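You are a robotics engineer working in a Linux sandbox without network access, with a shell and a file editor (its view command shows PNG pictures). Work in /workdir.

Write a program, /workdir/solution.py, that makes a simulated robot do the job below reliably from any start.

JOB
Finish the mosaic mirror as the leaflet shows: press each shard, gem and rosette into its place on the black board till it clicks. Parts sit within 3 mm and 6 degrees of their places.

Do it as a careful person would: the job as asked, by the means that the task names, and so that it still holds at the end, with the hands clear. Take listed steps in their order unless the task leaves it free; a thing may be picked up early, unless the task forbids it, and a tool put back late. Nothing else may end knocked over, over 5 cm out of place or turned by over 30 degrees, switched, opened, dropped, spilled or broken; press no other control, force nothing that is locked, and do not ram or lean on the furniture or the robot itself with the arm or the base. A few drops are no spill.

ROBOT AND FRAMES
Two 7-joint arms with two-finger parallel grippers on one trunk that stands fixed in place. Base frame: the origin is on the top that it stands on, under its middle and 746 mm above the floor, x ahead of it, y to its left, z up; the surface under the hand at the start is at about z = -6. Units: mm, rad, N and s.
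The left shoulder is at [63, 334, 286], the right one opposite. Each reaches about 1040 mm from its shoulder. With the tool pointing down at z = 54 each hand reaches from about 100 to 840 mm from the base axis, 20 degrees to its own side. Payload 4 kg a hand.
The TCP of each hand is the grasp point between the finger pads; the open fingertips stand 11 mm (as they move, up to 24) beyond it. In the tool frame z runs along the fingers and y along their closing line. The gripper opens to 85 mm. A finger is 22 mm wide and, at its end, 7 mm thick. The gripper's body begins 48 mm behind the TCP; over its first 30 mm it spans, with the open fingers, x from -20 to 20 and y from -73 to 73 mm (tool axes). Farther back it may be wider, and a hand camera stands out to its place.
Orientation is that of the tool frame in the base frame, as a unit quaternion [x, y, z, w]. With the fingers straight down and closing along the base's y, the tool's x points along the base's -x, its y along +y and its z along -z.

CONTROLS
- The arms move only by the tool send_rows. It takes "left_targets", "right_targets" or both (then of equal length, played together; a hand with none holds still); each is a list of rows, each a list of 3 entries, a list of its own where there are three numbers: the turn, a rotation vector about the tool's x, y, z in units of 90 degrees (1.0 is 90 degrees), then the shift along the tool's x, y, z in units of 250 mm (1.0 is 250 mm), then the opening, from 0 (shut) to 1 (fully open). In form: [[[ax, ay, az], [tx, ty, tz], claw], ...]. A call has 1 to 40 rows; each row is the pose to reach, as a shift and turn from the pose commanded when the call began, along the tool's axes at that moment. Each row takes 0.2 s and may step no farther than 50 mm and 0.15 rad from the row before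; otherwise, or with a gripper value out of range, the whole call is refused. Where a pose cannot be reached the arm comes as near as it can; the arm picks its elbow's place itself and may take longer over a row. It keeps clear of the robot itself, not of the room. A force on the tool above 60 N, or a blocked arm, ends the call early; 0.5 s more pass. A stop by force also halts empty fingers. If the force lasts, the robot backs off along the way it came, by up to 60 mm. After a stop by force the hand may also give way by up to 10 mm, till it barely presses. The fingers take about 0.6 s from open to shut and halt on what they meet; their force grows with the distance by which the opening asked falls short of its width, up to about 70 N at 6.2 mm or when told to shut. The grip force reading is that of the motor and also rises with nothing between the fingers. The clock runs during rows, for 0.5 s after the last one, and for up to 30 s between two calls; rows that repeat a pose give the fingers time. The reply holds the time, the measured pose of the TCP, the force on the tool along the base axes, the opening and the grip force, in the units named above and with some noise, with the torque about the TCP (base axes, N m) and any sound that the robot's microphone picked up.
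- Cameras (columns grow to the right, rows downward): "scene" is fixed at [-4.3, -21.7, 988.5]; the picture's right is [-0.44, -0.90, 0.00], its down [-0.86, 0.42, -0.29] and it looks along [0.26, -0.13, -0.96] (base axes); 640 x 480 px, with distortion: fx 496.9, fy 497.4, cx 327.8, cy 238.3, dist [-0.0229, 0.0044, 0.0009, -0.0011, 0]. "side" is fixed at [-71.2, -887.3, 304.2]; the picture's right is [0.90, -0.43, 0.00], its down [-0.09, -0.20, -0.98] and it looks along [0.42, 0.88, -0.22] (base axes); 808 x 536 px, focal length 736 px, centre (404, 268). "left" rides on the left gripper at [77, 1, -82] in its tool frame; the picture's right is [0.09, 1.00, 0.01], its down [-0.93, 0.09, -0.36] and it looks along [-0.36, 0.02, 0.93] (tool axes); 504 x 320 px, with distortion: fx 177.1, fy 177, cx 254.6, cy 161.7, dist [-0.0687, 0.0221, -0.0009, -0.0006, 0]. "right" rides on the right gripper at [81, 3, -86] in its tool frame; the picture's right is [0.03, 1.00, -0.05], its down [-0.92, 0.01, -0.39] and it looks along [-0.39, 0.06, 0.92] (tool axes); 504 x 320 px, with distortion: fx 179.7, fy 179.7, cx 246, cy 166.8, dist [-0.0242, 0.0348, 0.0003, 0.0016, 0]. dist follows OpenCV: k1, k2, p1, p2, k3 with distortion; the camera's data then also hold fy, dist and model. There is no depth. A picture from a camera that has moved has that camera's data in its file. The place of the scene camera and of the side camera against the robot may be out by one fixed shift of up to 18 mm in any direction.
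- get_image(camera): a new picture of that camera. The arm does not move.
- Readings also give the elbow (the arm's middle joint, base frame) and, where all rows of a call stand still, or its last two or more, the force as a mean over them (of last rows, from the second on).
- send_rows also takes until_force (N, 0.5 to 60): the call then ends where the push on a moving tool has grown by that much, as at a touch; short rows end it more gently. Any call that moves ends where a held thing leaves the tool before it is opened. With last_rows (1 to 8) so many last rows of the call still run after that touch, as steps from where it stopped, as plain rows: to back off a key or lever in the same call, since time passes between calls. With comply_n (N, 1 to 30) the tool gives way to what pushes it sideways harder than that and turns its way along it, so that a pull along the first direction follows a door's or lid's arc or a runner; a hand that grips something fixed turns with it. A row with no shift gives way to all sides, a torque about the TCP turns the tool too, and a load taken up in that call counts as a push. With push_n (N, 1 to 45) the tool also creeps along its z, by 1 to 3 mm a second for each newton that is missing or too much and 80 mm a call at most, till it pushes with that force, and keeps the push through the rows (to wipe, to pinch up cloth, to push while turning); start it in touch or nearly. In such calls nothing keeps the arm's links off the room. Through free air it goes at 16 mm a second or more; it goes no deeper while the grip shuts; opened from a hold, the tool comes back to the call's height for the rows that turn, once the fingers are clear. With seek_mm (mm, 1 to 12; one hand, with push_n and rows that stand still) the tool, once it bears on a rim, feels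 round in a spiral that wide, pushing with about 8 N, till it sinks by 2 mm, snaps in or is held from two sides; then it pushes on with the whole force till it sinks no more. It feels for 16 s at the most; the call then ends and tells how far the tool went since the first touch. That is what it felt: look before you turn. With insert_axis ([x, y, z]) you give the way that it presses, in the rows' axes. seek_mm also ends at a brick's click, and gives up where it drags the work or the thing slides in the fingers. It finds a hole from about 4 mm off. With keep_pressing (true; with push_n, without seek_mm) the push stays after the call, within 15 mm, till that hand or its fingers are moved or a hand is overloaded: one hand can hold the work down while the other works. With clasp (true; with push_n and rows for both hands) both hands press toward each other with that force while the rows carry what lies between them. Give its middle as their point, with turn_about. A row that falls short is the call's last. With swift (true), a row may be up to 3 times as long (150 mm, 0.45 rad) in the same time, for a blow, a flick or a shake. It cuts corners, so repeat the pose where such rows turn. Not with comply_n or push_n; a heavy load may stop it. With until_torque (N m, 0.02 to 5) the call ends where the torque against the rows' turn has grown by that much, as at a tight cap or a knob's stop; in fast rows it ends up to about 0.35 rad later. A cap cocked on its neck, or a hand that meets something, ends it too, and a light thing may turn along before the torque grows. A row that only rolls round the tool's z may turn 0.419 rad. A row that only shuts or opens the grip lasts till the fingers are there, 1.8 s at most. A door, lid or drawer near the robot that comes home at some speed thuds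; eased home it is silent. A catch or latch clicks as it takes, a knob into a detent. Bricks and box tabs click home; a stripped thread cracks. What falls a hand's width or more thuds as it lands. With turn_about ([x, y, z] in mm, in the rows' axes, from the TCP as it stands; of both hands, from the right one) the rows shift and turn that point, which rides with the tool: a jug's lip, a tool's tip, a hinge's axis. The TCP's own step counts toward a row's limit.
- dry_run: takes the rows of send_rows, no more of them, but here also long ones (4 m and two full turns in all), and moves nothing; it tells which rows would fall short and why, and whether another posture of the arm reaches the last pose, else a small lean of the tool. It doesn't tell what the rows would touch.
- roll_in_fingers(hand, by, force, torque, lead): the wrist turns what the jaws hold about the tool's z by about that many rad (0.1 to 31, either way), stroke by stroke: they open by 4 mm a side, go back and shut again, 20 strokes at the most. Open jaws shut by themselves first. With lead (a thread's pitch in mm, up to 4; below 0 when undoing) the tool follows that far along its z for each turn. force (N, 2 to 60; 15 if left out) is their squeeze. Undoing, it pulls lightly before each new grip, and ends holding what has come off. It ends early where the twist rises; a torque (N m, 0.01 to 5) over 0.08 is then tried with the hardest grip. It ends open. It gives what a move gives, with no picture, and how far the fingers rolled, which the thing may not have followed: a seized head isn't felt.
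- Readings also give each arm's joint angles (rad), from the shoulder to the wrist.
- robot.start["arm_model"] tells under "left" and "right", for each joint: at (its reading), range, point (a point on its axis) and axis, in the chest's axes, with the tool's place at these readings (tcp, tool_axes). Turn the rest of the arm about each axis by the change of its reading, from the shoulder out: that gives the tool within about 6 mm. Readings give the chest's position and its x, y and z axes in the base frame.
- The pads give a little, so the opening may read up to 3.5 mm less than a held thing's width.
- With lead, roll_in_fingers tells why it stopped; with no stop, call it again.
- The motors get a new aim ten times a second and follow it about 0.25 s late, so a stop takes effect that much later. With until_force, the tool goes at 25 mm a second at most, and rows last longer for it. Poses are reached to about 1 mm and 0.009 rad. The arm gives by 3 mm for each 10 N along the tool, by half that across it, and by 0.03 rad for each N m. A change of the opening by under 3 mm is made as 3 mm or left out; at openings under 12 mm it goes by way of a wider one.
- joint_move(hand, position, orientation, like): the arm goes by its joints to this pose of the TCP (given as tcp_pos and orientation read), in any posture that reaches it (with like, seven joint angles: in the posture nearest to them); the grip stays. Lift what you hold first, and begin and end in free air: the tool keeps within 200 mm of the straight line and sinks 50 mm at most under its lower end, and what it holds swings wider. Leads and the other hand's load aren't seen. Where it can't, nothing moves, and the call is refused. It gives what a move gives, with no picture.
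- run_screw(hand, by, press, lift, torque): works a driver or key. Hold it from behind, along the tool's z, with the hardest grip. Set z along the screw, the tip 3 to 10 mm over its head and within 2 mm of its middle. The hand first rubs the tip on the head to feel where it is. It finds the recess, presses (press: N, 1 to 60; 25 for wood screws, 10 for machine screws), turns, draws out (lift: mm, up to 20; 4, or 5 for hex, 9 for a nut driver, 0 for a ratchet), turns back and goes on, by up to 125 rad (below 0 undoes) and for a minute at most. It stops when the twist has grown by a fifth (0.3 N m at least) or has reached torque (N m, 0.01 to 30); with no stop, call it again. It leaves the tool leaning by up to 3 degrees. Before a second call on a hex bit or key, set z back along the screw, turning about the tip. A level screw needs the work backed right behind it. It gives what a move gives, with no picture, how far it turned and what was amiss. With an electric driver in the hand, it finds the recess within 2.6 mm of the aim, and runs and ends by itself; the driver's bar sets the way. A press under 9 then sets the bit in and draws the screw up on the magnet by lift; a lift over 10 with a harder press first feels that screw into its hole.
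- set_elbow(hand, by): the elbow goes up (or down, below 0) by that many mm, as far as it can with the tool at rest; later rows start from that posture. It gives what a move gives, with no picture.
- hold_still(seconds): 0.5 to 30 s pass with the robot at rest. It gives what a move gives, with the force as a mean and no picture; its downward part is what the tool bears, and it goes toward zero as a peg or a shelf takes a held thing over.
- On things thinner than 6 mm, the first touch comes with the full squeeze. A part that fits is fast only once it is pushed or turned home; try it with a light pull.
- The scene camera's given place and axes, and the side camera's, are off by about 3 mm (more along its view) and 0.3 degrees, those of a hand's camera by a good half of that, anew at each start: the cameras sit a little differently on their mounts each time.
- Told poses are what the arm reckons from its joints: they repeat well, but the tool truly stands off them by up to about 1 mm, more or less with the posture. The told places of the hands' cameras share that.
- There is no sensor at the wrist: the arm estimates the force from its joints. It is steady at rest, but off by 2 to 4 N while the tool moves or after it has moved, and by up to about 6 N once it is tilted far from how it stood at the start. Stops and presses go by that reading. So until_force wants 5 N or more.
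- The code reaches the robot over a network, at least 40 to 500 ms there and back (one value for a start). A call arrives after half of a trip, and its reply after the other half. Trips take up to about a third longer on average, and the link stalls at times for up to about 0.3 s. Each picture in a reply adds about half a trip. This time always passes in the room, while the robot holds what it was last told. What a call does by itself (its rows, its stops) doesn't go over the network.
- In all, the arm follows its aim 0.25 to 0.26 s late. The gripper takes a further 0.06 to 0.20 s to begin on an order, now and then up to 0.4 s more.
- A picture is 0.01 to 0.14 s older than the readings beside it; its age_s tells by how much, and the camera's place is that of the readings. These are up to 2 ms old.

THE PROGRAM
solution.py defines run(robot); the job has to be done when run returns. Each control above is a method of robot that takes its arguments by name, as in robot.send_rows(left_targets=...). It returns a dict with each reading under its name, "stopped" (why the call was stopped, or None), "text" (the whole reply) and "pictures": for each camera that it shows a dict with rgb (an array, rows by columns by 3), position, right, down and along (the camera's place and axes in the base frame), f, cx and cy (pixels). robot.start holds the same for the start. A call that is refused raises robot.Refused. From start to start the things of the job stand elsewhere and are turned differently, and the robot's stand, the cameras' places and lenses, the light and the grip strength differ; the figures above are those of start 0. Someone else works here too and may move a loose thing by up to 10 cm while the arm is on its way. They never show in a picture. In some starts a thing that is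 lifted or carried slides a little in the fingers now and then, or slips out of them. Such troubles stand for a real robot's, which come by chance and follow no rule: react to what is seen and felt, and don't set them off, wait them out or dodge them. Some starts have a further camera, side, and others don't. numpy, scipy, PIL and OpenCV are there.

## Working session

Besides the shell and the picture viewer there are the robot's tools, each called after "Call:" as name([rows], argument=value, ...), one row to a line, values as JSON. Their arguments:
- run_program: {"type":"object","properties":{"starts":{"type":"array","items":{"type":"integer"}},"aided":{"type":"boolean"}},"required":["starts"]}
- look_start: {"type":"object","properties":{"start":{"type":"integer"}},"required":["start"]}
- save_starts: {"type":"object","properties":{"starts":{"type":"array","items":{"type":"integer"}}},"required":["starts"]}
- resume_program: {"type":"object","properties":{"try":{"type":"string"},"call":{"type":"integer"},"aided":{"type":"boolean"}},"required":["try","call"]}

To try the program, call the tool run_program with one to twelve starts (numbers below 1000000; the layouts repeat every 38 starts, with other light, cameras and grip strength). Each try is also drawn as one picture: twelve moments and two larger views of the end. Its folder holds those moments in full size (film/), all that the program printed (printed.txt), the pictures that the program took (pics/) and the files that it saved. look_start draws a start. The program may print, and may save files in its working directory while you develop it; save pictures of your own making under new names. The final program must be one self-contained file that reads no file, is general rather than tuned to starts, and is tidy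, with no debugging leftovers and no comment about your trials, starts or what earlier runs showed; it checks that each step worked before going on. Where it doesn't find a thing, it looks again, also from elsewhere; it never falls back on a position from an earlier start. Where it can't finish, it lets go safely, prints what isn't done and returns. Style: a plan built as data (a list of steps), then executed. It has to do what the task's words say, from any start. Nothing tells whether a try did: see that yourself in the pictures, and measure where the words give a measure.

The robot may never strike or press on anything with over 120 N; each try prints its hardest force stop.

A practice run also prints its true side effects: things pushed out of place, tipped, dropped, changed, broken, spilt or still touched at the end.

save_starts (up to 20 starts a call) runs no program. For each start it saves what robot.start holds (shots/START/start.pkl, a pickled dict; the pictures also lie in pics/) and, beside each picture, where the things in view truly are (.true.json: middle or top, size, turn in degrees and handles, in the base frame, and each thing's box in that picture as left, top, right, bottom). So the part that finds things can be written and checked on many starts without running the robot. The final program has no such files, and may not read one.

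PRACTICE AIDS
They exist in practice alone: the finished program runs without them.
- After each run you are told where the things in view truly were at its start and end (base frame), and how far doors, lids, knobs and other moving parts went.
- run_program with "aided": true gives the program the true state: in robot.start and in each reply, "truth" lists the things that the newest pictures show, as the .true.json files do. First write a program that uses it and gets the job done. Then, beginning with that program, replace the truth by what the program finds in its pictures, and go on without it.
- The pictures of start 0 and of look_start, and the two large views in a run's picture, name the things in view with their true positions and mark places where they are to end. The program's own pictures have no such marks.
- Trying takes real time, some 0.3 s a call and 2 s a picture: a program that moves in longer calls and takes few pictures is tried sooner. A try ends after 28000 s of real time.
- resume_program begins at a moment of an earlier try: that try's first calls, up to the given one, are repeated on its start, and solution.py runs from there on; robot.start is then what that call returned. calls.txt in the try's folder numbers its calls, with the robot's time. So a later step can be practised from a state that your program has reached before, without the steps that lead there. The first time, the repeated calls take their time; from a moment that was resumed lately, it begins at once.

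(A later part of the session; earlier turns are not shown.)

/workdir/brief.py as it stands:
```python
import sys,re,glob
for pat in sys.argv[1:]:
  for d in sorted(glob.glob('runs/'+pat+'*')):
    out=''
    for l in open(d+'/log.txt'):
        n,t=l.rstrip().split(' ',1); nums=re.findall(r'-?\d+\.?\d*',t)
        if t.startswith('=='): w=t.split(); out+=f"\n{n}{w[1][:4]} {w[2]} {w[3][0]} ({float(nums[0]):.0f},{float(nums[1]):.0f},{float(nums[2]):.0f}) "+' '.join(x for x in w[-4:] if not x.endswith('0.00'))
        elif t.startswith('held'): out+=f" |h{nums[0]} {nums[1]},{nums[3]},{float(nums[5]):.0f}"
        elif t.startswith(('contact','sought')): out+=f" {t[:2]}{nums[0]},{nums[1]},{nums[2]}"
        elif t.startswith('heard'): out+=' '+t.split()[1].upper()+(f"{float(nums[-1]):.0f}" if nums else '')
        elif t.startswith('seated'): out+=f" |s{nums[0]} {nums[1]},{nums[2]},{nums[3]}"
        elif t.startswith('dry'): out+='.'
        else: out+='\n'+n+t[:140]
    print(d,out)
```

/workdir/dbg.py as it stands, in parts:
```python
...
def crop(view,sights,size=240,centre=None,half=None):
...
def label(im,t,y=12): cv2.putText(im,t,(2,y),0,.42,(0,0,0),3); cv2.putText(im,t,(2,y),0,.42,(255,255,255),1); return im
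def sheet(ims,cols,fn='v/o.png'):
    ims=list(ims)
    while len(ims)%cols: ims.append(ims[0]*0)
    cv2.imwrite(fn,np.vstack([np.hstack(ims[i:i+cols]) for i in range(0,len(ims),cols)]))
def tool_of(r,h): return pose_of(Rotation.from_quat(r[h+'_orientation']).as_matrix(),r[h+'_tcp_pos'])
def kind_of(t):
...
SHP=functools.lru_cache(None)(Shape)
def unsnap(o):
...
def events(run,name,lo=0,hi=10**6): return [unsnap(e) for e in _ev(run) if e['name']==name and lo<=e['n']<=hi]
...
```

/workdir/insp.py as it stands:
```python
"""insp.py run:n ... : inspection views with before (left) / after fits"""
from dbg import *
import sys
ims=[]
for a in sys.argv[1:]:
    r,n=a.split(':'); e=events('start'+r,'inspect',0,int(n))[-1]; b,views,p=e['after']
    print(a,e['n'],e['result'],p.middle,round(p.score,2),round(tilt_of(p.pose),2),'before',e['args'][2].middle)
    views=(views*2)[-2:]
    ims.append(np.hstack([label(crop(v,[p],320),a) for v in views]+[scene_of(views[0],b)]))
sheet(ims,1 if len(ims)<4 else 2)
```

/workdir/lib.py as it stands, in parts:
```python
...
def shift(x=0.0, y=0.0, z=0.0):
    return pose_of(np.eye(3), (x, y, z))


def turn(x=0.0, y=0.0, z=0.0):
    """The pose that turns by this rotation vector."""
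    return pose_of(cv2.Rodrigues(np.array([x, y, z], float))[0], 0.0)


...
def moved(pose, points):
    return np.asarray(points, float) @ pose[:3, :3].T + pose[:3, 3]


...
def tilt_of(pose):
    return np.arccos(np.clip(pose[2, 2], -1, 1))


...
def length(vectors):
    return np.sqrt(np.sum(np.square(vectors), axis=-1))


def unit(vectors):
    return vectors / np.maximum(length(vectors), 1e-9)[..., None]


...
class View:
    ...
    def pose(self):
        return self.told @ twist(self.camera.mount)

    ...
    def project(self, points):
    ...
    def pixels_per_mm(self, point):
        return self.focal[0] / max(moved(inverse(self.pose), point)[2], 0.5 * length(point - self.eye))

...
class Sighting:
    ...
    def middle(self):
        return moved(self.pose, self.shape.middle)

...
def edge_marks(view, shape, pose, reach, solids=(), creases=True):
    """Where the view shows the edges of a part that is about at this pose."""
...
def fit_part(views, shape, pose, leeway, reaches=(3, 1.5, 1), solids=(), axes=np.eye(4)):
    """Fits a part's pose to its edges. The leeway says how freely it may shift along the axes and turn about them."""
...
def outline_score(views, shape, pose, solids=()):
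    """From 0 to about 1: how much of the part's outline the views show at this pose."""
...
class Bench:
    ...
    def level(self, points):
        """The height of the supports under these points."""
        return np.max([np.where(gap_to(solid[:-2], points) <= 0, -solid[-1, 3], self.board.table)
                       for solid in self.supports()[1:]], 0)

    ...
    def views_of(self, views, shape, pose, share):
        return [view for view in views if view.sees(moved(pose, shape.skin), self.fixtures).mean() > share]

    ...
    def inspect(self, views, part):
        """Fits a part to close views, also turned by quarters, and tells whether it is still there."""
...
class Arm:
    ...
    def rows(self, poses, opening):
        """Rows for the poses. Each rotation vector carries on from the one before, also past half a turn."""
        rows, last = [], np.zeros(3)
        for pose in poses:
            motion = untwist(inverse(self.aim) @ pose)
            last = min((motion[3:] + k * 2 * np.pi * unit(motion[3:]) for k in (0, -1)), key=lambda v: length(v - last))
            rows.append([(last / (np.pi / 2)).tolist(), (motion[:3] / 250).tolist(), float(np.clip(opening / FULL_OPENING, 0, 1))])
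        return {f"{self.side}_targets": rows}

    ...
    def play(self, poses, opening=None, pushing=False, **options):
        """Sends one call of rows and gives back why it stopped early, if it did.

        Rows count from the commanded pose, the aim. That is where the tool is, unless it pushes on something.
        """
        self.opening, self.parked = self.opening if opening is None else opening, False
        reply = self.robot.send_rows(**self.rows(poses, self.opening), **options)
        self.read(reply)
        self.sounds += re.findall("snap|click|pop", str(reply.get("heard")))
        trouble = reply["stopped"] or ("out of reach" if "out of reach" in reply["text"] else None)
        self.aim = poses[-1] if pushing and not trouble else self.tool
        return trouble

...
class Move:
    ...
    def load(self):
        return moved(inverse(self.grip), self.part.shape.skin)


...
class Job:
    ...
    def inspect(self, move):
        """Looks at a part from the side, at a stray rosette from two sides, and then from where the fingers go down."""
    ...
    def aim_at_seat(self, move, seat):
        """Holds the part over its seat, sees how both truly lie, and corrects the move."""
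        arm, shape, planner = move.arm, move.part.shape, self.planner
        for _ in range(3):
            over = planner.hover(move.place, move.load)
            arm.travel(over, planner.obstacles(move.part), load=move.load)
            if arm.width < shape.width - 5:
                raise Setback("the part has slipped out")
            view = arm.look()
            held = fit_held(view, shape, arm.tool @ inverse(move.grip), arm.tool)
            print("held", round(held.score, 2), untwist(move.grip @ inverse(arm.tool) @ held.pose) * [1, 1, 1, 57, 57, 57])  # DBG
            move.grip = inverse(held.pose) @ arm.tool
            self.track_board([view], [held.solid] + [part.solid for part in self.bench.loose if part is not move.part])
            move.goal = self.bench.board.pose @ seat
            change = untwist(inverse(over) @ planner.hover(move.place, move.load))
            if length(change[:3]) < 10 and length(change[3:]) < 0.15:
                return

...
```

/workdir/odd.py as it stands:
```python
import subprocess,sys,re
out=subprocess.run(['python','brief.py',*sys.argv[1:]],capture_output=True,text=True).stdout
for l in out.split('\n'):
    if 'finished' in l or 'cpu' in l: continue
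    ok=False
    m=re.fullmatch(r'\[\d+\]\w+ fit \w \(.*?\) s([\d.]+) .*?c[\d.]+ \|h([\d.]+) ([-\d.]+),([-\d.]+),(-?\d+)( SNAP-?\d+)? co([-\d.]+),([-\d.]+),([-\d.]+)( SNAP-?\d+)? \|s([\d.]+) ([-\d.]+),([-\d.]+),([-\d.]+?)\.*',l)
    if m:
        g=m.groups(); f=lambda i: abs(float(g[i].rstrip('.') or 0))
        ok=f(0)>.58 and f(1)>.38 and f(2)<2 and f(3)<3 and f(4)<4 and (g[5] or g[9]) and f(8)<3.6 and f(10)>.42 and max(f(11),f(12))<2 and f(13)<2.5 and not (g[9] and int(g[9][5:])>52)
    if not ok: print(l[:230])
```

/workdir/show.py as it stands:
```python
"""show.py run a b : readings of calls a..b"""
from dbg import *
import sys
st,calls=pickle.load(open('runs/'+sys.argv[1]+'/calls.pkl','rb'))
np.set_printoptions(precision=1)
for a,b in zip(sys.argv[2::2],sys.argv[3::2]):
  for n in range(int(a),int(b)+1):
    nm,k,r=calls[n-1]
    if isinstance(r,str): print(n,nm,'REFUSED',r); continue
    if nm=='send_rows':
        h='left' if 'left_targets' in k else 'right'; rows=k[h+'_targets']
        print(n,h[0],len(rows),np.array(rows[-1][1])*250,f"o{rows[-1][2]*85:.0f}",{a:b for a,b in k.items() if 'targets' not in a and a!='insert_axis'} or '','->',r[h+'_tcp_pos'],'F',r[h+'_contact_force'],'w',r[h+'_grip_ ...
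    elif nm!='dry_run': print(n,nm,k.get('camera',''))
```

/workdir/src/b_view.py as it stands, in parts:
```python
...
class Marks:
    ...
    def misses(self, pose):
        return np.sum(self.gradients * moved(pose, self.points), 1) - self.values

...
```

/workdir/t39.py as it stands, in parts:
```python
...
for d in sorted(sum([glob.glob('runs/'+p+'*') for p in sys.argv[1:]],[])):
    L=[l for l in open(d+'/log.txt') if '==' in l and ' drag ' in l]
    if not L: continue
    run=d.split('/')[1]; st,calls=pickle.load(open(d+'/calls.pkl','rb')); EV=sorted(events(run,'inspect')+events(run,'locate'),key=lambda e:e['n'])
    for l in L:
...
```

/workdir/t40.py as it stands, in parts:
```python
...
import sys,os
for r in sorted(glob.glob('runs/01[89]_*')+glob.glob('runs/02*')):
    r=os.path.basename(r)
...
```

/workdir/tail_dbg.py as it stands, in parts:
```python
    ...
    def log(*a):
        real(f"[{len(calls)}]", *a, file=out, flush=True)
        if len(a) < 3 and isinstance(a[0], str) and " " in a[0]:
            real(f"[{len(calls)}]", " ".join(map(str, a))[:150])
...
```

```bash
cd /workdir; python odd.py 024 | cut -c1-190
```

```text
runs/024_start129691 
[73]teal fit r (203,-495,12) s0.89 lean0.19 c3.3 |h0.75 0.2,0.,0 co0.6,0.2,1.7
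[100]teal press l (329,-100,17) s0.93 c0.0 SNAP47 |s0.95 -0.4,0.2,-0.5
[121]pink fit r (323,-464,12) s0.90 c0.9 |h0.67 0.3,-0.,-0 co-0.4,0.1,1.8
[146]pink press r (372,-116,17) s0.82 c0.0 SNAP46 |s0.76 -0.2,0.1,0.9
[162]press in the yellow shard: the yellow part is not where it was
[201]yell fit l (184,32,1) s0.91 c0.7 |h0.66 0.1,-0.,0 co0.5,0.3,2.
[229]yell press l (394,-177,17) s0.68 c0.0 SNAP42 |s0.75 1.5,0.,-0.3
[247]blue fit l (344,66,12) s0.90 c0.9 |h0.69 0.2,-0.,0 co-0.2,-0.4,2. SNAP31 POP1
[271]blue press l (368,-221,17) s0.94 c0.0 SNAP43 |s0.92 -0.,0.,0.
[292]red fit r (236,252,6) s0.78 tilt0.21 c1.8 |h0.65 -0.,-2.8,-0 co0.3,0.6,-0.4
[319]red press l (316,-237,17) s0.76 c0.0 SNAP46 |s0.68 -0.,-0.,0.
[338]gree fit l (362,153,12) s0.82 c0.8 |h0.67 -0.1,-0.,-0 co-0.2,0.4,2.2
[365]gree press l (263,-205,17) s0.88 c0.0 SNAP45 |s0.93 0.,-0.1,0.
[385]purp fit r (300,-379,12) s0.93 c2.6 |h0.71 0.3,-0.,-0 co0.7,0.3,2.1
[412]purp press l (255,-158,17) s0.94 c0.0 SNAP44 |s1.0 0.,0.2,0.1
[432]oran drag r (144,-368,1) s0.71 lean0.60 c12.2
[446]oran lay r (128,-403,1) s0.69 lean0.57 c14.7
[466]oran fit l (170,-122,1) s0.81 c0.9 |h0.62 -0.1,-0.9,-0 co-0.3,-0.3,1.8
[496]oran press r (280,-112,17) s0.65 c0.0 SNAP49 |s0.65 0.3,1.3,0.2
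runs/024_start452266 .
[73]teal push l (185,-392,20) s0.78 lean0.42 c13.8
[273]oran fit l (186,-305,20) s0.69 c2.4 |h0.6 0.1,0.9,0 co-0.7,0.,5.2 SNAP37 |s0.54 0.5,0.8,-1.2
runs/024_start467408 
[100]pink push r (299,396,19) s0.87 lean0.42 c10.2
runs/024_start542287 
[31]find the board and the parts: the board was not felt
[197]red drag r (173,284,-2) s0.91 lean0.42 c7.2
[210]press in the red shard: the red part is not where it was
runs/024_start63605 
[95]pink fit r (286,282,14) s0.83 c2.6 |h0.59 2.4,-0.,-0 co0.3,-0.,3. SNAP21 |s0.76 0.,-0.1,-0.
[168]red lay r (88,233,7) s0.60 tilt0.22 lean0.57 c9.3
[186]red fit r (388,-258,14) s0.86 c0.9
[193]press in the red shard: the right arm did not get there: stopped in row 14 (right hand): the held thing left the tool; the commanded pose is
[257]gree fit r (444,-358,14) s0.82 c0.7 |h0.62 0.2,-6.5,0 co-0.2,0.5,0.4 SNAP25 |s0.94 0.,0.,-0.
[427]rose fit l (484,-218,13) s0.80 c1.2 |h0.39 -0.,-3.8,-0 co-0.1,-0.2,-2.1 SNAP17 |s0.76 -0.8,0.1,0.
runs/024_start699314 
[120]yell fit r (93,71,1) s0.89 c2.2 |h0.57 -0.1,-1.6,-0 co-0.1,-0.2,0.3 SNAP44 |s0.41 -0.1,-0.1,0.2
[175]red fit r (112,198,8) s0.67 tilt0.24 lean0.19 c2.7 |h0.62 0.1,-0.,0 co-0.4,0.4,2.1 SNAP26 |s0.73 -2.,1.3,-0.7
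[200]press in the green shard: the green part is not where it was
[318]gem fit r (374,172,12) s0.78 c0.6 |h0.35 0.7,0.,0 co0.5,0.6,2.2 SNAP25 |s0.59 -0.3,0.7,-0.
[418]rose fit l (354,248,12) s0.91 c0.5 |h0.7 -0.,-0.,0 co0.,-1.2,3. so1.1,-0.9,2.8 SNAP24 |s0.85 -0.3,0.2,-0.
runs/024_start701988 
[72]teal fit l (300,-313,15) s0.71 c2.0
[79]press in the teal shard: the left arm did not get there: stopped in row 7 (left hand): the held thing left the tool; the commanded pose is n
[142]pink push l (390,-293,15) s0.92 lean0.25 c9.4
[181]yell fit r (270,235,15) s0.82 c1.2 |h0.57 0.1,-7.,0 co-0.1,0.4,0.6 SNAP32 |s0.67 1.,0.2,1.
[228]red push r (164,339,11) s0.77 tilt0.33 lean0.57 c17.0
[268]gree fit l (278,361,15) s0.80 lean0.19 c2.2 |h0.44 2.1,-5.7,0 co-0.5,-0.,1.3 SNAP20 |s0.69 0.,-0.1,0.
[314]oran fit l (203,-236,3) s0.80 c0.8
[321]press in the orange shard: the left arm did not get there: stopped in row 6 (left hand): the held thing left the tool; the commanded pose is
[359]oran drag l (215,-190,3) s0.88 c5.8
[510]rose fit r (493,-286,14) s0.87 c0.5
[517]press in rosette 4: the right arm did not get there: stopped in row 6 (right hand): the held thing left the tool; the commanded pose is now 
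[558]rose fit l (482,-261,20) s0.73 tilt0.77 c2.6 |h0.66 1.3,-0.,0
[567]press in rosette 4: the left arm did not get there: stopped in row 4 (left hand): the held thing left the tool; the commanded pose is now th THUD-1
[636]press in rosette 4: no rosette part is in sight
[712]press in rosette 4: the rosette part is not where it was
[752]press in rosette 4: the rosette part is not where it was
[793]press in rosette 4: the rosette part is not where it was
[834]press in rosette 4: the rosette part is not where it was
[875]press in rosette 4: the rosette part is not where it was
[915]press in rosette 4: the rosette part is not where it was
[957]press in rosette 4: the rosette part is not where it was
[960]Not done: press in rosette 4; move the hands clear
runs/024_start732916 
[196]gree push r (313,-409,15) s0.87 c10.0
[278]gem fit l (480,198,15) s0.79 c0.7 |h0.35 0.,0.,0 SNAP1 co-0.,0.5,0.7 |s0.66 -1.,0.6,0.
runs/024_start773609 
[72]teal fit l (207,-341,11) s0.85 c2.2
[79]press in the teal shard: the left arm did not get there: stopped in row 19 (left hand): the held thing left the tool; the commanded pose is 
[117]teal press r (305,59,16) s0.90 c0.0 SNAP21 POP1 SNAP1 |s0.92 -0.3,0.3,0.6
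[133]pink push r (360,315,11) s0.84 lean0.42 c9.7
[146]pink fit r (352,297,11) s0.86 c1.8 |h0.56 -0.2,-4.2,-0 co0.3,0.6,1.8 SNAP20 |s0.61 -0.7,0.3,-1.4
[215]red drag r (241,429,-1) s0.74 lean0.60 c8.4
[255]gree push l (305,-358,11) s0.97 lean0.42 c10.8
runs/024_start88463 
[72]press in the teal shard: the teal part is not where it was
[213]red lay l (172,391,6) s0.91 tilt0.19 lean0.76 c12.2
[230]press in the red shard: the red part is not where it was
[423]rose fit r (221,228,9) s0.85 c0.3 |h0.37 -0.6,0.,-0 SNAP1 co-0.6,1.3,1.5 |s0.64 -0.3,0.7,0.
[471]rose fit r (229,374,9) s0.93 lean0.19 c1.8 |h0.54 0.,-3.3,-0 SNAP-1 co0.1,-0.3,-2.3 |s0.83 0.6,-0.2,-0.
```

```bash
cd /workdir; python show.py 024_start701988 508 520 | cut -c1-220; python show.py 024_start701988 548 570 | cut -c1-220; python insp.py 701988:560 701988:712
```

```text
508 r 7 [ 9.6 49.  26.7] o38  -> [493.4, -286.0, 72.4] F [1.1, 0.4, -0.4] w 38.5 0.0  
509 get_image right
512 r 7 [ 0.5 -0.2 -0.2] o38  -> [493.7, -285.6, 73.0] F [0.5, 0.2, 0.3] w 38.5 0.0  
513 r 10 [-0.  -0.5 38.6] o38 {'until_force': 9} -> [492.4, -285.0, 34.5] F [0.4, 0.4, -0.3] w 38.5 0.0  
514 r 1 [0. 0. 0.] o0  -> [492.4, -285.3, 34.8] F [-0.1, 0.4, 0.4] w 24.4 77.4  
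515 r 4 [ -0.3   0.7 -37.8] o0  -> [493.8, -285.6, 72.4] F [1.2, -0.1, 1.1] w 24.4 77.1  
517 r 14 [ 238.  -183.1    0.2] o0  -> [418.2, -170.8, 71.7] F [0.1, 1.8, -0.1] w 0.0 55.7 stopped in row 6 (right hand): the held thing left the tool; the comma 
518 r 3 [ -0.    0.2 -23.3] o0  -> [418.5, -170.8, 95.7] F [1.3, 0.4, -2.1] w 0.0 55.4  
520 r 12 [ 184.1 -142.4  -95.4] o85  -> [335.9, 47.9, 189.1] F [1.9, 0.4, 1.5] w 85.3 0.1  
550 l 30 [-225.4  602.1  409.8] o38  -> [474.7, -107.1, 40.7] F [0.6, 0.9, 2.5] w 37.7 0.1  
551 get_image left
553 l 8 [ 28.9  84.2 -18.3] o38  -> [443.3, -186.0, 73.9] F [2.9, 3.4, -0.2] w 37.7 0.1  
554 get_image left
556 l 7 [34.  49.3 43.7] o38  -> [471.3, -254.7, 66.5] F [1.4, 1.9, 0.4] w 37.7 0.0  
557 get_image left
560 l 6 [-0.4  0.9 -0.1] o38  -> [470.3, -255.3, 66.3] F [1.8, 2.3, 0.1] w 37.7 0.2  
561 l 8 [-20.9   0.1  21.9] o38 {'until_force': 9} -> [470.5, -255.2, 36.2] F [0.9, 0.5, 1.1] w 37.7 0.2  
562 l 1 [0. 0. 0.] o0  -> [471.0, -255.8, 36.5] F [0.8, 1.3, 0.9] w 24.4 78.3  
563 l 3 [ 20.3  -0.1 -21.9] o0  -> [470.1, -255.3, 65.5] F [1.8, 1.4, -0.7] w 24.4 77.8  
565 l 12 [-173.4  -73.3 -179.3] o0  -> [277.6, -80.9, 73.5] F [3.1, -1.3, 0.4] w 24.4 77.5  
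566 get_image left
567 l 4 [ 1.1 -0.1 21.8] o0  -> [277.9, -81.5, 51.4] F [0.2, -0.1, 2.8] w 0.0 62.2 stopped in row 4 (left hand): the held thing left the tool; the comman 
568 l 4 [ -0.2  -0.1 -43.6] o0  -> [277.7, -82.0, 95.3] F [2.1, 0.1, -0.5] w 0.0 61.9  
570 l 10 [ -70.5 -123.5  -94.1] o85  -> [336.4, 47.5, 190.0] F [0.7, -1.5, -0.6] w 85.3 0.0  thud
701988:560 557 True [ 481.82 -260.76   20.25] 0.73 0.77 before [ 481.54 -260.24   20.25]
701988:712 712 False [420.88 -61.95  29.26] 0.47 0.0 before [420.88 -61.95  29.26]
```

View /workdir/v/o.png

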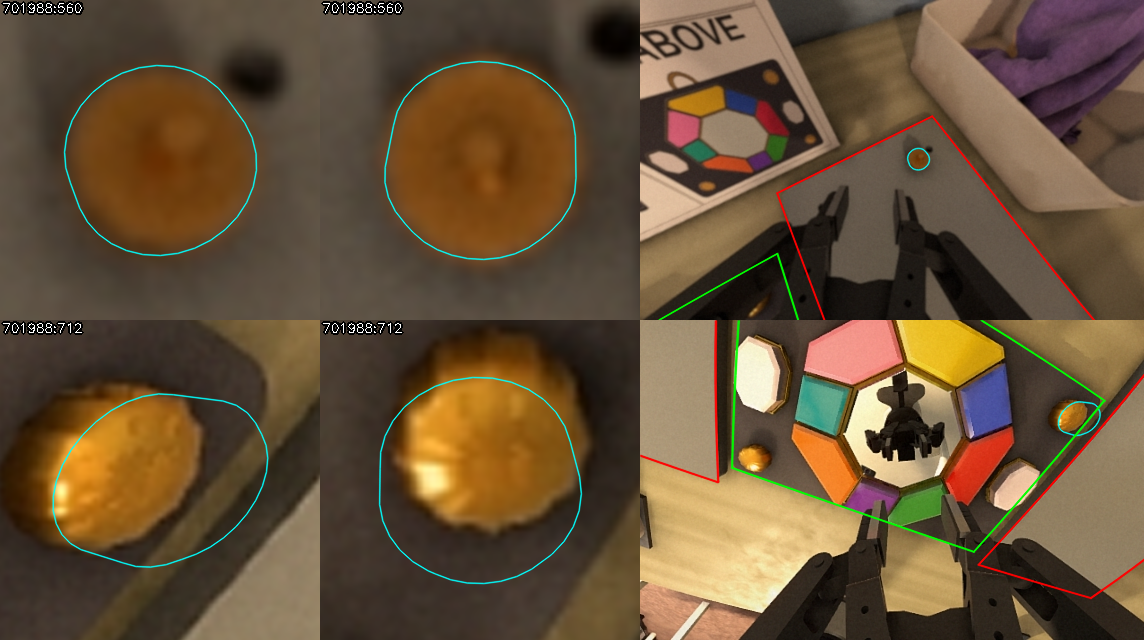

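```bash
cd /workdir; cat > t41.py <<'E'
from dbg import *
import re,sys,os
tot=0
for d in sorted(glob.glob('runs/01[2-9]*')+glob.glob('runs/02*')):
    if not os.path.exists(d+'/log.txt'): continue
    LL=open(d+'/log.txt').readlines()
    picks=[l for l in LL if '==' in l and (' fit ' in l or ' lay ' in l)]
    held=[np.array(re.findall(r'-?\d+\.\d*',l.split('[',2)[2]),float) for l in LL if '] held' in l]
    slid=sum(length(h[:3])>3 for h in held)
    L=[l for l in LL if 'left the tool' in l or 'slipped out' in l]
    run=d.split('/')[1]
    print(run,'picks',len(picks),'slid',slid,'out',len(L))
    if not L: continue
    st,calls=pickle.load(open(d+'/calls.pkl','rb'))
    for l in L:
        n=int(l[1:l.index(']')]); pk=[p for p in picks if int(p[1:p.index(']')])<=n][-1]; kind,h=pk.split()[2],pk.split()[4]
        g=max(i for i in range(n) if calls[i][0]=='send_rows' and len(calls[i][1].get(h+'_targets',[]))==1)
        prev=max(i for i in range(n-1) if calls[i][0]=='send_rows')
        r=calls[n-1][2]
        try:
            e=events(run,'locate',n)[0]; ps=[p for p in e['after'][0].loose if p.shape.kind==kind]; old=[q.middle for q in e['args'][0].loose]
            ps=[p for p in ps if min(length(p.middle-o) for o in old)>3] or ps
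            where=[(p.middle.round(),round(tilt_of(p.pose),2)) for p in ps]
        except Exception as x: where=repr(x)
        print('   ',n,kind,'pick',np.round(calls[g][2][h+'_tcp_pos']),'stop',np.round(r[h+'_tcp_pos']),'dt',round(r['t']-calls[g][2]['t'],1),'in call',round(r['t']-calls[prev][2]['t'],1),'F',calls[g][2][h+'_finger_force'],where)
E
python t41.py 2>&1 | grep -v "slid 0 out 0" | sed 's/array//g; s/np.float64//g' | cut -c1-190
```

```text
012_start11 picks 15 slid 7 out 0
012_start3 picks 16 slid 2 out 0
013_start43 picks 16 slid 1 out 1
    116 pink pick [360. 295.  34.] stop [359. 296.  62.] dt 1.3 in call 1.3 F 85.5 [(([395., 326.,  11.]), (0.0))]
013_start45 picks 15 slid 1 out 0
015_start7 picks 16 slid 1 out 0
015_start9 picks 13 slid 0 out 1
    356 rosette pick [386. 180.  38.] stop [274. 138.  67.] dt 3.9 in call 2.5 F 84.5 [(([313., 159.,  18.]), (0.0))]
016_start9 picks 11 slid 1 out 0
017_start71 picks 15 slid 1 out 1
    126 yellow pick [179. 117.  22.] stop [179. 117.  64.] dt 1.6 in call 1.6 F 90.6 [(([183., 116.,   0.]), (0.0))]
017_start73 picks 15 slid 1 out 0
018_start41 picks 15 slid 1 out 0
018_start48 picks 14 slid 1 out 0
018_start75 picks 16 slid 0 out 1
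    170 blue pick [ 343. -207.   31.] stop [345. -67.  62.] dt 6.3 in call 4.9 F 78.2 [(([347., -88.,  14.]), (0.0))]
019_start317803 picks 15 slid 0 out 1
    103 pink pick [ 284. -308.   32.] stop [381.  42.  63.] dt 6.2 in call 4.5 F 21.7 [(([382.,  43.,  15.]), (0.0))]
019_start617095 picks 14 slid 3 out 0
019_start708929 picks 15 slid 0 out 2
    80 teal pick [ 242. -302.   40.] stop [356.  47.  70.] dt 5.6 in call 4.2 F 88.8 [(([354., -32.,  24.]), (0.0))]
    128 teal pick [354. -30.  46.] stop [353.  99.  71.] dt 7.5 in call 2.8 F 88.9 [(([347., 100.,  23.]), (0.0))]
019_start78740 picks 14 slid 1 out 1
    105 pink pick [322. 306.  36.] stop [346.  30.  50.] dt 9.1 in call 2.6 F 20.6 [(([346.,  32.,  21.]), (0.0))]
019_start947735 picks 15 slid 0 out 1
    307 green pick [ 279. -118.   53.] stop [ 279. -118.   53.] dt 0.0 in call 1.6 F 26.8 [(([ 273., -129.,   22.]), (0.0))]
020_start559870 picks 14 slid 2 out 0
020_start588219 picks 14 slid 2 out 0
021_start35480 picks 15 slid 2 out 2
    262 green pick [ 262. -368.   37.] stop [ 277. -331.   67.] dt 4.5 in call 2.8 F 70.1 [(([ 273., -343.,   14.]), (0.0))]
    433 rosette pick [461.  83.  33.] stop [404.  13.  55.] dt 6.8 in call 2.2 F 70.2 [(([404.,  13.,  14.]), (0.0))]
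021_start866664 picks 15 slid 1 out 1
    383 rosette pick [459. 307.  35.] stop [389. 198.  72.] dt 3.5 in call 2.1 F 33.0 [(([424., 242.,  19.]), (0.77))]
022_start539058 picks 14 slid 2 out 0
023_start539058 picks 6 slid 1 out 0
024_start63605 picks 16 slid 2 out 1
    193 red pick [ 389. -260.   36.] stop [392. -24.  65.] dt 4.2 in call 3.1 F 75.7 [(([404., -38.,  21.]), (0.0))]
024_start701988 picks 17 slid 2 out 4
    79 teal pick [ 300. -313.   37.] stop [ 353. -134.   67.] dt 4.0 in call 2.4 F 77.1 [(([ 340., -198.,   15.]), (0.0))]
    321 orange pick [ 205. -236.   25.] stop [ 261. -125.   67.] dt 3.6 in call 2.1 F 76.7 [(([ 217., -191.,    3.]), (0.0))]
    517 rosette pick [ 492. -285.   35.] stop [ 418. -171.   72.] dt 3.7 in call 2.2 F 77.4 [(([ 482., -260.,   20.]), (0.77))]
    567 rosette pick [ 471. -256.   36.] stop [278. -82.  51.] dt 6.7 in call 2.0 F 78.3 []
024_start773609 picks 14 slid 1 out 1
    79 teal pick [ 207. -342.   32.] stop [303.  58.  62.] dt 5.7 in call 4.5 F 58.7 [(([304.,  58.,  16.]), (0.0))]
024_start88463 picks 15 slid 1 out 0
```

```bash
cd /workdir; cat > t42.py <<'E'
from dbg import *
e=events('024_start701988','inspect',0,560)[-1]; b,views,p=e['after']
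print([unit(v.eye-p.middle) for v in views],p.pose[:3,2])
l=events('024_start701988','locate',0,560)[-1]; V=b.views_of(l['args'][1],p.shape,p.pose,.6)
print([unit(v.eye-p.middle) for v in V])
sh=p.shape; opts=[]
for rest in sh.rests:
    best=None
    for yaw in np.arange(16)*np.pi/8:
        start=shift(*p.middle[:2],b.level(p.middle))@turn(z=yaw)@shift(-moved(rest,sh.middle)[0])@rest
        f=fit_part(views,sh,start,(20,20,1e-3,1e-4,1e-4,.01+.3*abs(rest[2,0])),(2.5,1.5,1))
        if best is None or f.score>best.score: best=f
    print(round(tilt_of(rest),2),round(best.score,2),best.pose[:3,2],[round(outline_score([v],sh,best.pose),2) for v in views+V]); opts.append(best)
ims=[crop(v,[],200,v.project(p.middle),22*v.pixels_per_mm(p.middle)) for v in views+V]
for o in (opts[1],opts[3]): ims+=[crop(v,[o],200,v.project(p.middle),22*v.pixels_per_mm(p.middle)) for v in views+V]
sheet(ims,len(views+V))
E
python t42.py
```

```text
[array([-0.06,  0.73,  0.68]), array([-0.23,  0.38,  0.9 ]), array([-0.09,  0.02,  1.  ])] [-0.63  0.3   0.72]
[array([-0.41,  0.09,  0.91]), array([-0.22,  0.81,  0.54]), array([ 0.  , -0.21,  0.98]), array([-0.09, -0.1 ,  0.99])]
0.0 0.64 [ 0. -0.  1.] [np.float64(0.33), np.float64(0.79), np.float64(0.84), np.float64(0.99), np.float64(0.26), np.float64(0.86), np.float64(0.88)]
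0.77 0.76 [-0.    0.7   0.72] [np.float64(0.61), np.float64(0.83), np.float64(0.84), np.float64(0.85), np.float64(0.63), np.float64(0.62), np.float64(0.78)]
1.57 0.51 [0.01 1.   0.  ] [np.float64(0.67), np.float64(0.57), np.float64(0.34), np.float64(0.5), np.float64(0.74), np.float64(0.47), np.float64(0.48)]
3.14 0.59 [-0. -0. -1.] [np.float64(0.65), np.float64(0.65), np.float64(0.46), np.float64(0.79), np.float64(0.76), np.float64(0.65), np.float64(0.67)]
```

View /workdir/v/o.png

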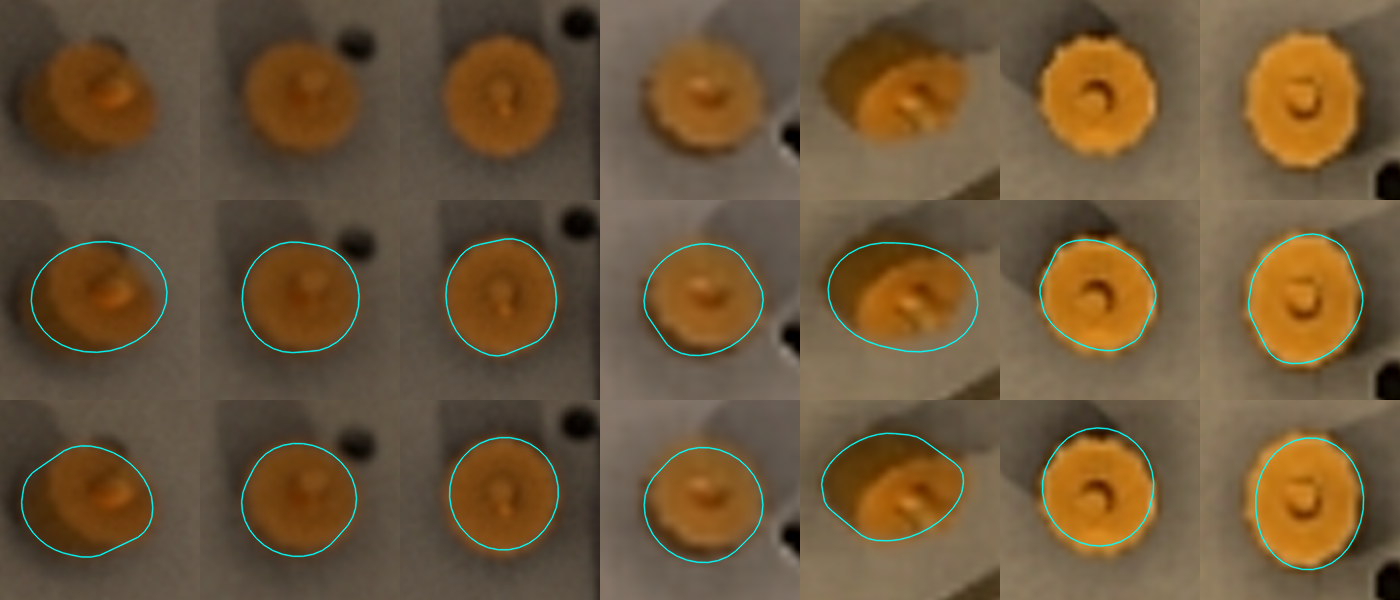

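```bash
cd /workdir; cat >> t42.py <<'E'
o=opts[3]; print(sh.scale,o.middle,b.level(o.middle))
f=fit_part(views,sh,o.pose,(20,20,20,1e-4,1e-4,.01),(2.5,1.5,1)); print(f.middle,f.score)
g=fit_part(views,sh,f.pose,(20,20,20,.3,.3,.01),(2.5,1.5,1,1)); print(g.middle,g.score,g.pose[:3,2])
h=fit_part(V[1:],sh,f.pose,(20,20,20,1e-4,1e-4,.01),(2.5,1.5,1,1)); print(h.middle,h.score,h.pose[:3,2])
ims=[]
for v in views+V:
    s=fit_part([v],sh,o.pose,(20,20,1e-3,1e-4,1e-4,.01),(2.5,1.5,1))
    m=edge_marks(v,sh,s.pose,2,(),False); mi=m.misses(s.pose)
    print(round(s.score,2),s.middle,length(v.eye-s.middle).round(),[ (z,round(float(np.median(mi[np.abs(m.points[:,2]/sh.scale-z)<.6])),2)) for z in (0,1,10,12.8,14.5) if (np.abs(m.points[:,2]/sh.scale-z)<.6).any()])
    ims.append(crop(v,[s],200,v.project(p.middle),22*v.pixels_per_mm(p.middle)))
sheet(ims,7)
E
python t42.py | tail -12; cat src/b_view.py | sed -n 1,122p
```

```text
3.14 0.59 [-0. -0. -1.] [np.float64(0.65), np.float64(0.65), np.float64(0.46), np.float64(0.79), np.float64(0.76), np.float64(0.65), np.float64(0.67)]
0.9439361308286052 [ 483.32 -262.21   14.06] 7.217781587682548
[ 483.19 -261.64   15.15] 0.5803409351892339
[ 483.19 -262.13   14.66] 0.6098338746163641 [-0.02 -0.1  -0.99]
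[ 482.96 -260.71   15.02] 0.7100917214242257 [-0. -0. -1.]
0.63 [ 483.16 -262.58   14.06] 213.0 [(0, -0.4), (1, -0.03), (10, 0.52), (12.8, -0.1)]
0.64 [ 483.73 -262.57   14.06] 200.0 [(0, -0.71), (1, 0.09), (10, 0.27)]
0.46 [ 483.04 -261.65   14.06] 173.0 [(0, -0.65), (1, -0.63), (10, -0.85)]
0.8 [ 484.08 -261.46   14.06] 1051.0 [(0, -0.07), (1, -0.1), (10, -0.09)]
0.76 [ 483.85 -261.72   14.06] 467.0 [(0, -0.28), (1, -0.08), (10, 0.15), (12.8, -0.05)]
0.66 [ 482.95 -260.3    14.06] 276.0 [(0, -0.67), (1, -0.25), (10, -0.36)]
0.71 [ 482.61 -261.23   14.06] 352.0 [(0, -0.38), (1, -0.32), (10, -0.03)]


# ---------------------------------------------------------------- pictures

@dataclass(eq=False)
class Camera:
    """What is learnt about a camera: the twist from its told pose to its true one, and how it shows grey."""
    leeway: tuple
    mount: np.ndarray = field(default_factory=lambda: np.zeros(6))
    grey: np.ndarray = field(default_factory=lambda: np.ones(3))


class View:
    """A picture with its camera's data. The blockers are solids that may stand in front of what is looked for."""

    def __init__(self, picture, camera, blockers=()):
        self.rgb = np.asarray(picture["rgb"], np.float32)
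        u, _, v = np.linalg.svd(np.array([picture["right"], picture["down"], picture["along"]], float).T)
        self.told = pose_of(u @ v, picture["position"])
        self.camera, self.blockers = camera, list(blockers)
        self.focal = np.array([picture["f"], picture.get("fy", picture["f"])], float)
        self.centre = np.array([picture["cx"], picture["cy"]], float) - 0.5
        self.dist = np.array(picture.get("dist", np.zeros(5)), float)
        self.size = np.array(self.rgb.shape[1::-1])
        self.widest = 1.2 * length(self.size / 2 / self.focal)

    @property
    def pose(self):
        return self.told @ twist(self.camera.mount)

    @property
    def eye(self):
        return self.pose[:3, 3]

    def project(self, points):
        local = moved(inverse(self.pose), points)
        flat = local[..., :2] / np.maximum(local[..., 2:], 1.0)
        x, y = flat[..., 0], flat[..., 1]
        r2 = np.minimum(x * x + y * y, self.widest ** 2)
        k1, k2, p1, p2, k3 = self.dist
        gain = 1 + r2 * (k1 + r2 * (k2 + r2 * k3)) + np.clip(2 * (p1 * y + p2 * x), -0.1, 0.1)
        return np.stack([x * gain + p2 * r2, y * gain + p1 * r2], -1) * self.focal + self.centre

    def on_level(self, pixels, z):
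        """Where the pixels' rays meet the height z."""
        flat = (np.asarray(pixels, float).reshape(-1, 1, 2) - self.centre) / self.focal
        rays = at_height(cv2.undistortPoints(flat, np.eye(3), self.dist)[:, 0], 1) @ self.pose[:3, :3].T
        return self.eye + rays * (z - self.eye[2]) / np.minimum(rays[:, 2:], -1e-3)

    def gradients(self, points):
        """How the points' pixels move with them: [point, world axis, picture axis]."""
        return (self.project(points[:, None] + 0.1 * np.eye(3)) - self.project(points)[:, None]) / 0.1

    def pixels_per_mm(self, point):
        return self.focal[0] / max(moved(inverse(self.pose), point)[2], 0.5 * length(point - self.eye))

    def sees(self, points, solids=(), margin=1.0, border=3):
        pixels = self.project(points)
        inside = np.all((pixels > border) & (pixels < self.size - 1 - border), -1)
        inside[inside] = ~hidden_by(self.blockers + list(solids), self.eye, points[inside], margin)
        return inside

    def colours(self, pixels):
        """The colours at a two-dimensional array of pixels."""
        return cv2.remap(self.rgb, pixels.astype(np.float32), None, cv2.INTER_LINEAR, borderMode=cv2.BORDER_REPLICATE)

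    def profiles(self, points, directions, offsets):
        """The colours across lines, and the gradients that turn a shift in mm into pixels across them."""
        gradients = self.gradients(points)
        tangents = unit(np.einsum("nw,nwp->np", directions, gradients))
        normals = tangents[:, ::-1] * (1, -1)
        pixels = self.project(points)[:, None] + offsets[:, None] * normals[:, None]
        colours = np.mean([self.colours(pixels + k * tangents[:, None]) for k in (-1, 0, 1)], 0)
        return colours, np.einsum("np,nwp->nw", normals, gradients)


@dataclass
class Marks:
    """Sightings of points of a model: each says that gradient . (the point in the world) = value, in pixels."""
    points: np.ndarray = field(default_factory=lambda: np.zeros((0, 3)))
    gradients: np.ndarray = field(default_factory=lambda: np.zeros((0, 3)))
    values: np.ndarray = field(default_factory=lambda: np.zeros(0))
    weights: np.ndarray = field(default_factory=lambda: np.zeros(0))

    @staticmethod
    def joined(many):
        many = [Marks(), *many]
        return Marks(*[np.concatenate([getattr(marks, name) for marks in many]) for name in vars(many[0])])

    def misses(self, pose):
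        return np.sum(self.gradients * moved(pose, self.points), 1) - self.values

    def slopes(self, pose, frame):
        """How the misses grow as the model moves by a twist in this frame."""
        gradients = self.gradients @ frame[:3, :3]
        return np.hstack([gradients, np.cross(moved(inverse(frame) @ pose, self.points), gradients)])


def chroma(rgb):
    """Colours without their brightness, as points of a plane in which the angle is the hue."""
    share = (rgb + 4) / np.sum(rgb + 4, -1, keepdims=True)
    return share @ np.array([[1, 0], [-0.5, 0.866], [-0.5, -0.866]], np.float32)


def contrast(step, mean):
    """How strong a change of colour is against the colour around it. Shadows count for less than hues."""
    mean = mean + 8
    bright = np.sum(step * unit(mean), -1)
    hue = np.maximum(np.sum(step * step, -1) - bright ** 2, 0)
    return np.sqrt(0.1 * bright ** 2 + hue) / length(mean)


def peak_offsets(strength, offsets, reach):
    """For each row, the place and the height of the best peak near the middle."""
    inner = strength[:, 1:-1]
    is_peak = (inner >= strength[:, :-2]) & (inner > strength[:, 2:])
    rating = is_peak * inner * np.exp(-0.5 * (offsets[1:-1] / reach) ** 2)
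    rows, best = np.arange(len(inner)), rating.argmax(1)
    before, peak, after = (strength[rows, best + k] for k in range(3))
    fine = np.clip(0.5 * (after - before) / np.maximum(2 * peak - before - after, 1e-6), -1, 1)
    return offsets[best + 1] + fine * (offsets[1] - offsets[0]), peak * is_peak[rows, best]
```

View /workdir/v/o.png

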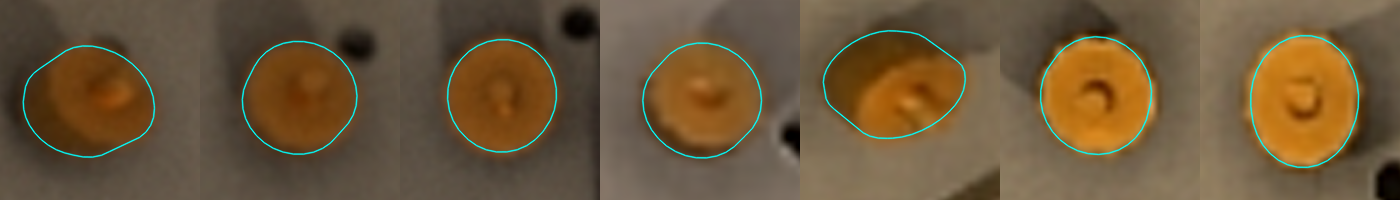

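```bash
cd /workdir; cat > t43.py <<'E'
from dbg import *
import os
D=[]
for d in sorted(glob.glob('runs/01[3-9]*')+glob.glob('runs/02*')):
    if not os.path.exists(d+'/events.pkl'): continue
    run=d.split('/')[1]; last=None
    for e in pickle.load(open(d+'/events.pkl','rb')):
        if e['name']=='inspect' and e['args'][2]['shape']['kind']=='rosette' and e['result']:
            P=e['after'][2]['pose']
            if len(e['args'][1])>2 or tilt_of(P)>.3 or tilt_of(e['args'][2]['pose'])>.3:
                D.append((run,e['n'],e))
print(len(D)); pickle.dump(D,open('strays.pkl','wb'))
ims=[]
for k,(run,n,e) in enumerate(D):
    b,views,p=unsnap(e['after'])
    row=[crop(v,[],100,v.project(p.middle),24*v.pixels_per_mm(p.middle)) for v in views]
    row+=[row[0]*0]*(3-len(row))
    ims.append(label(np.hstack(row),f'{k} {run[:3]}/{run[9:]}:{n} t{tilt_of(p.pose):.2f} s{p.score:.2f}'))
sheet(ims,5)
E
python t43.py
```

```text
71
```

View /workdir/v/o.png

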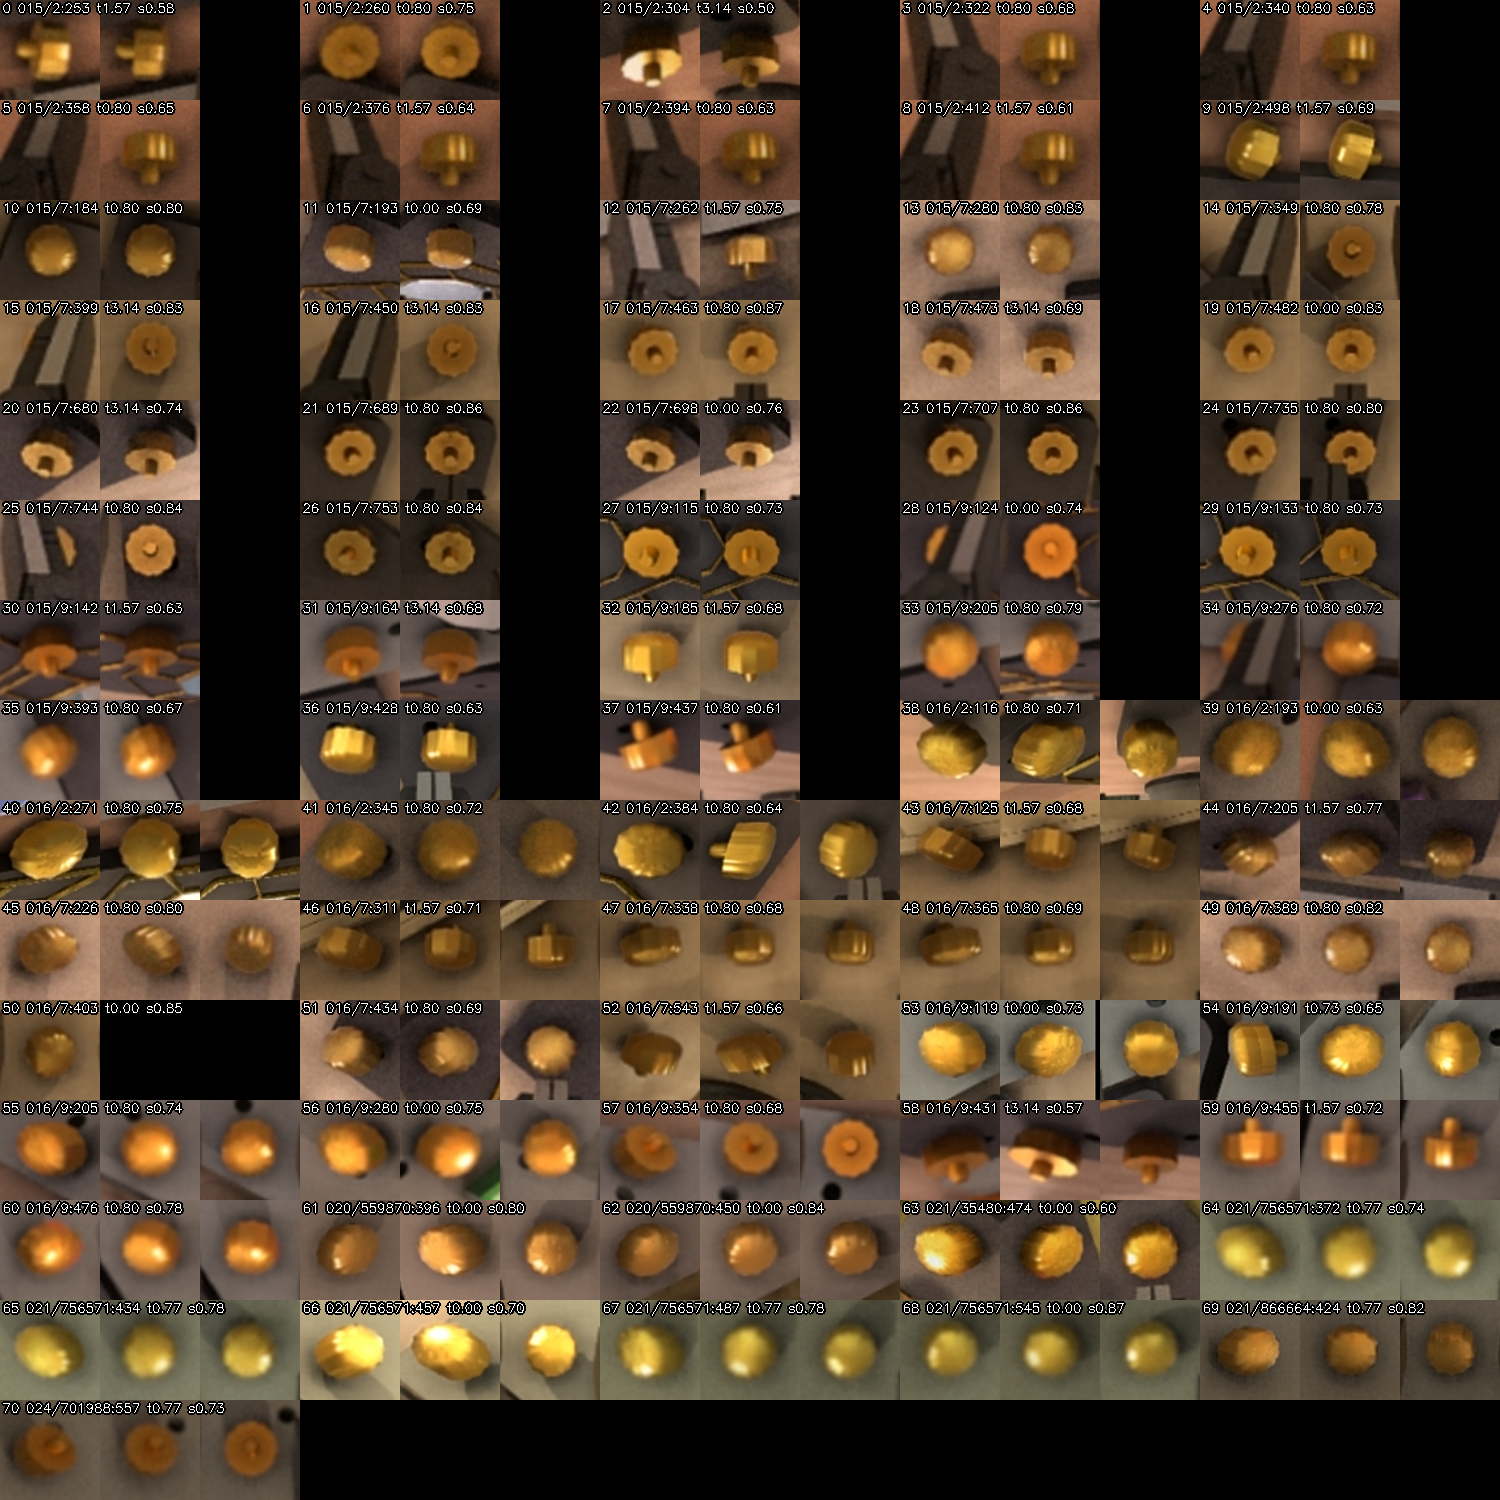

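```bash
cd /workdir; cat > t44.py <<'E'
import os; os.environ['OMP_NUM_THREADS']=os.environ['OPENBLAS_NUM_THREADS']='1'
from dbg import *
import multiprocessing,sys
D=pickle.load(open('strays.pkl','rb'))
UP=[1,2,*range(14,32),57,58,70]; SIDE=[0,3,4,5,6,7,8,9,12,32,43,44,46,59,52]; SUNK=[61,62,63,64,65,67,68]; CONE=[10,13,33,34,35,38,40,41,42,45,49,51,54,55,60,69]
def one(k):
    run,n,e=D[k]; b,views,p=unsnap(e['args']); sh=p.shape=SHP('rosette',p.shape.scale); p.pose=e['after'][2]['pose']
    b.sockets=[np.zeros(3)]*4
    ok=b.inspect(views,p); t=tilt_of(p.pose)
    cls='sunk' if t<.3 and p.pose[2,3]-b.level(p.middle)<3 else 'pin' if t<.3 else 'cone' if t<1.2 else 'side' if t<2.4 else 'up'
    row=[]
    for v in views:
        c,h=v.project(p.middle),24*v.pixels_per_mm(p.middle); im=crop(v,[],100,c,h)
        u=(v.project(moved(p.pose,[(0,0,0),(0,0,-sh.pin)]))-c)*50/h+50
        cv2.line(im,*np.round(u).astype(int),(255,0,0),1); cv2.circle(im,np.round(u[1]).astype(int),2,(255,255,0) if (v.eye-p.middle)@p.pose[:3,2]<0 else (0,0,0),-1); row.append(im)
    row+=[row[0]*0]*(3-len(row))
    return cls,p.score,label(np.hstack(row),f'{k} {cls} s{p.score:.2f} {ok}')
if __name__=='__main__':
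    with multiprocessing.Pool(2) as P: R=P.map(one,range(len(D)))
    for name,L in (('up',UP),('side',SIDE),('sunk',SUNK),('cone',CONE)):
        print(name,len(L),'mean',round(np.mean([R[k][1] for k in L]),2),'wrong',[(k,R[k][0]) for k in L if R[k][0]!=name])
    sheet([r[2] for r in R],5)
E
time python t44.py
```

```text
up 23 mean 0.76 wrong [(1, 'cone'), (14, 'cone'), (15, 'cone'), (16, 'pin'), (17, 'cone'), (19, 'pin'), (20, 'side'), (21, 'pin'), (22, 'side'), (23, 'cone'), (24, 'cone'), (25, 'cone'), (26, 'cone'), (27, 'cone'), (28, 'pin'), (29, 'cone'), (30, 'side'), (57, 'cone'), (70, 'cone')]
side 15 mean 0.67 wrong [(3, 'cone'), (4, 'cone'), (5, 'cone'), (6, 'cone'), (7, 'cone'), (8, 'cone')]
sunk 7 mean 0.76 wrong [(64, 'cone'), (65, 'cone'), (67, 'cone'), (68, 'cone')]
cone 16 mean 0.75 wrong [(10, 'pin'), (60, 'pin')]
real	1m40.497s
user	3m11.011s
sys	0m0.365s
```

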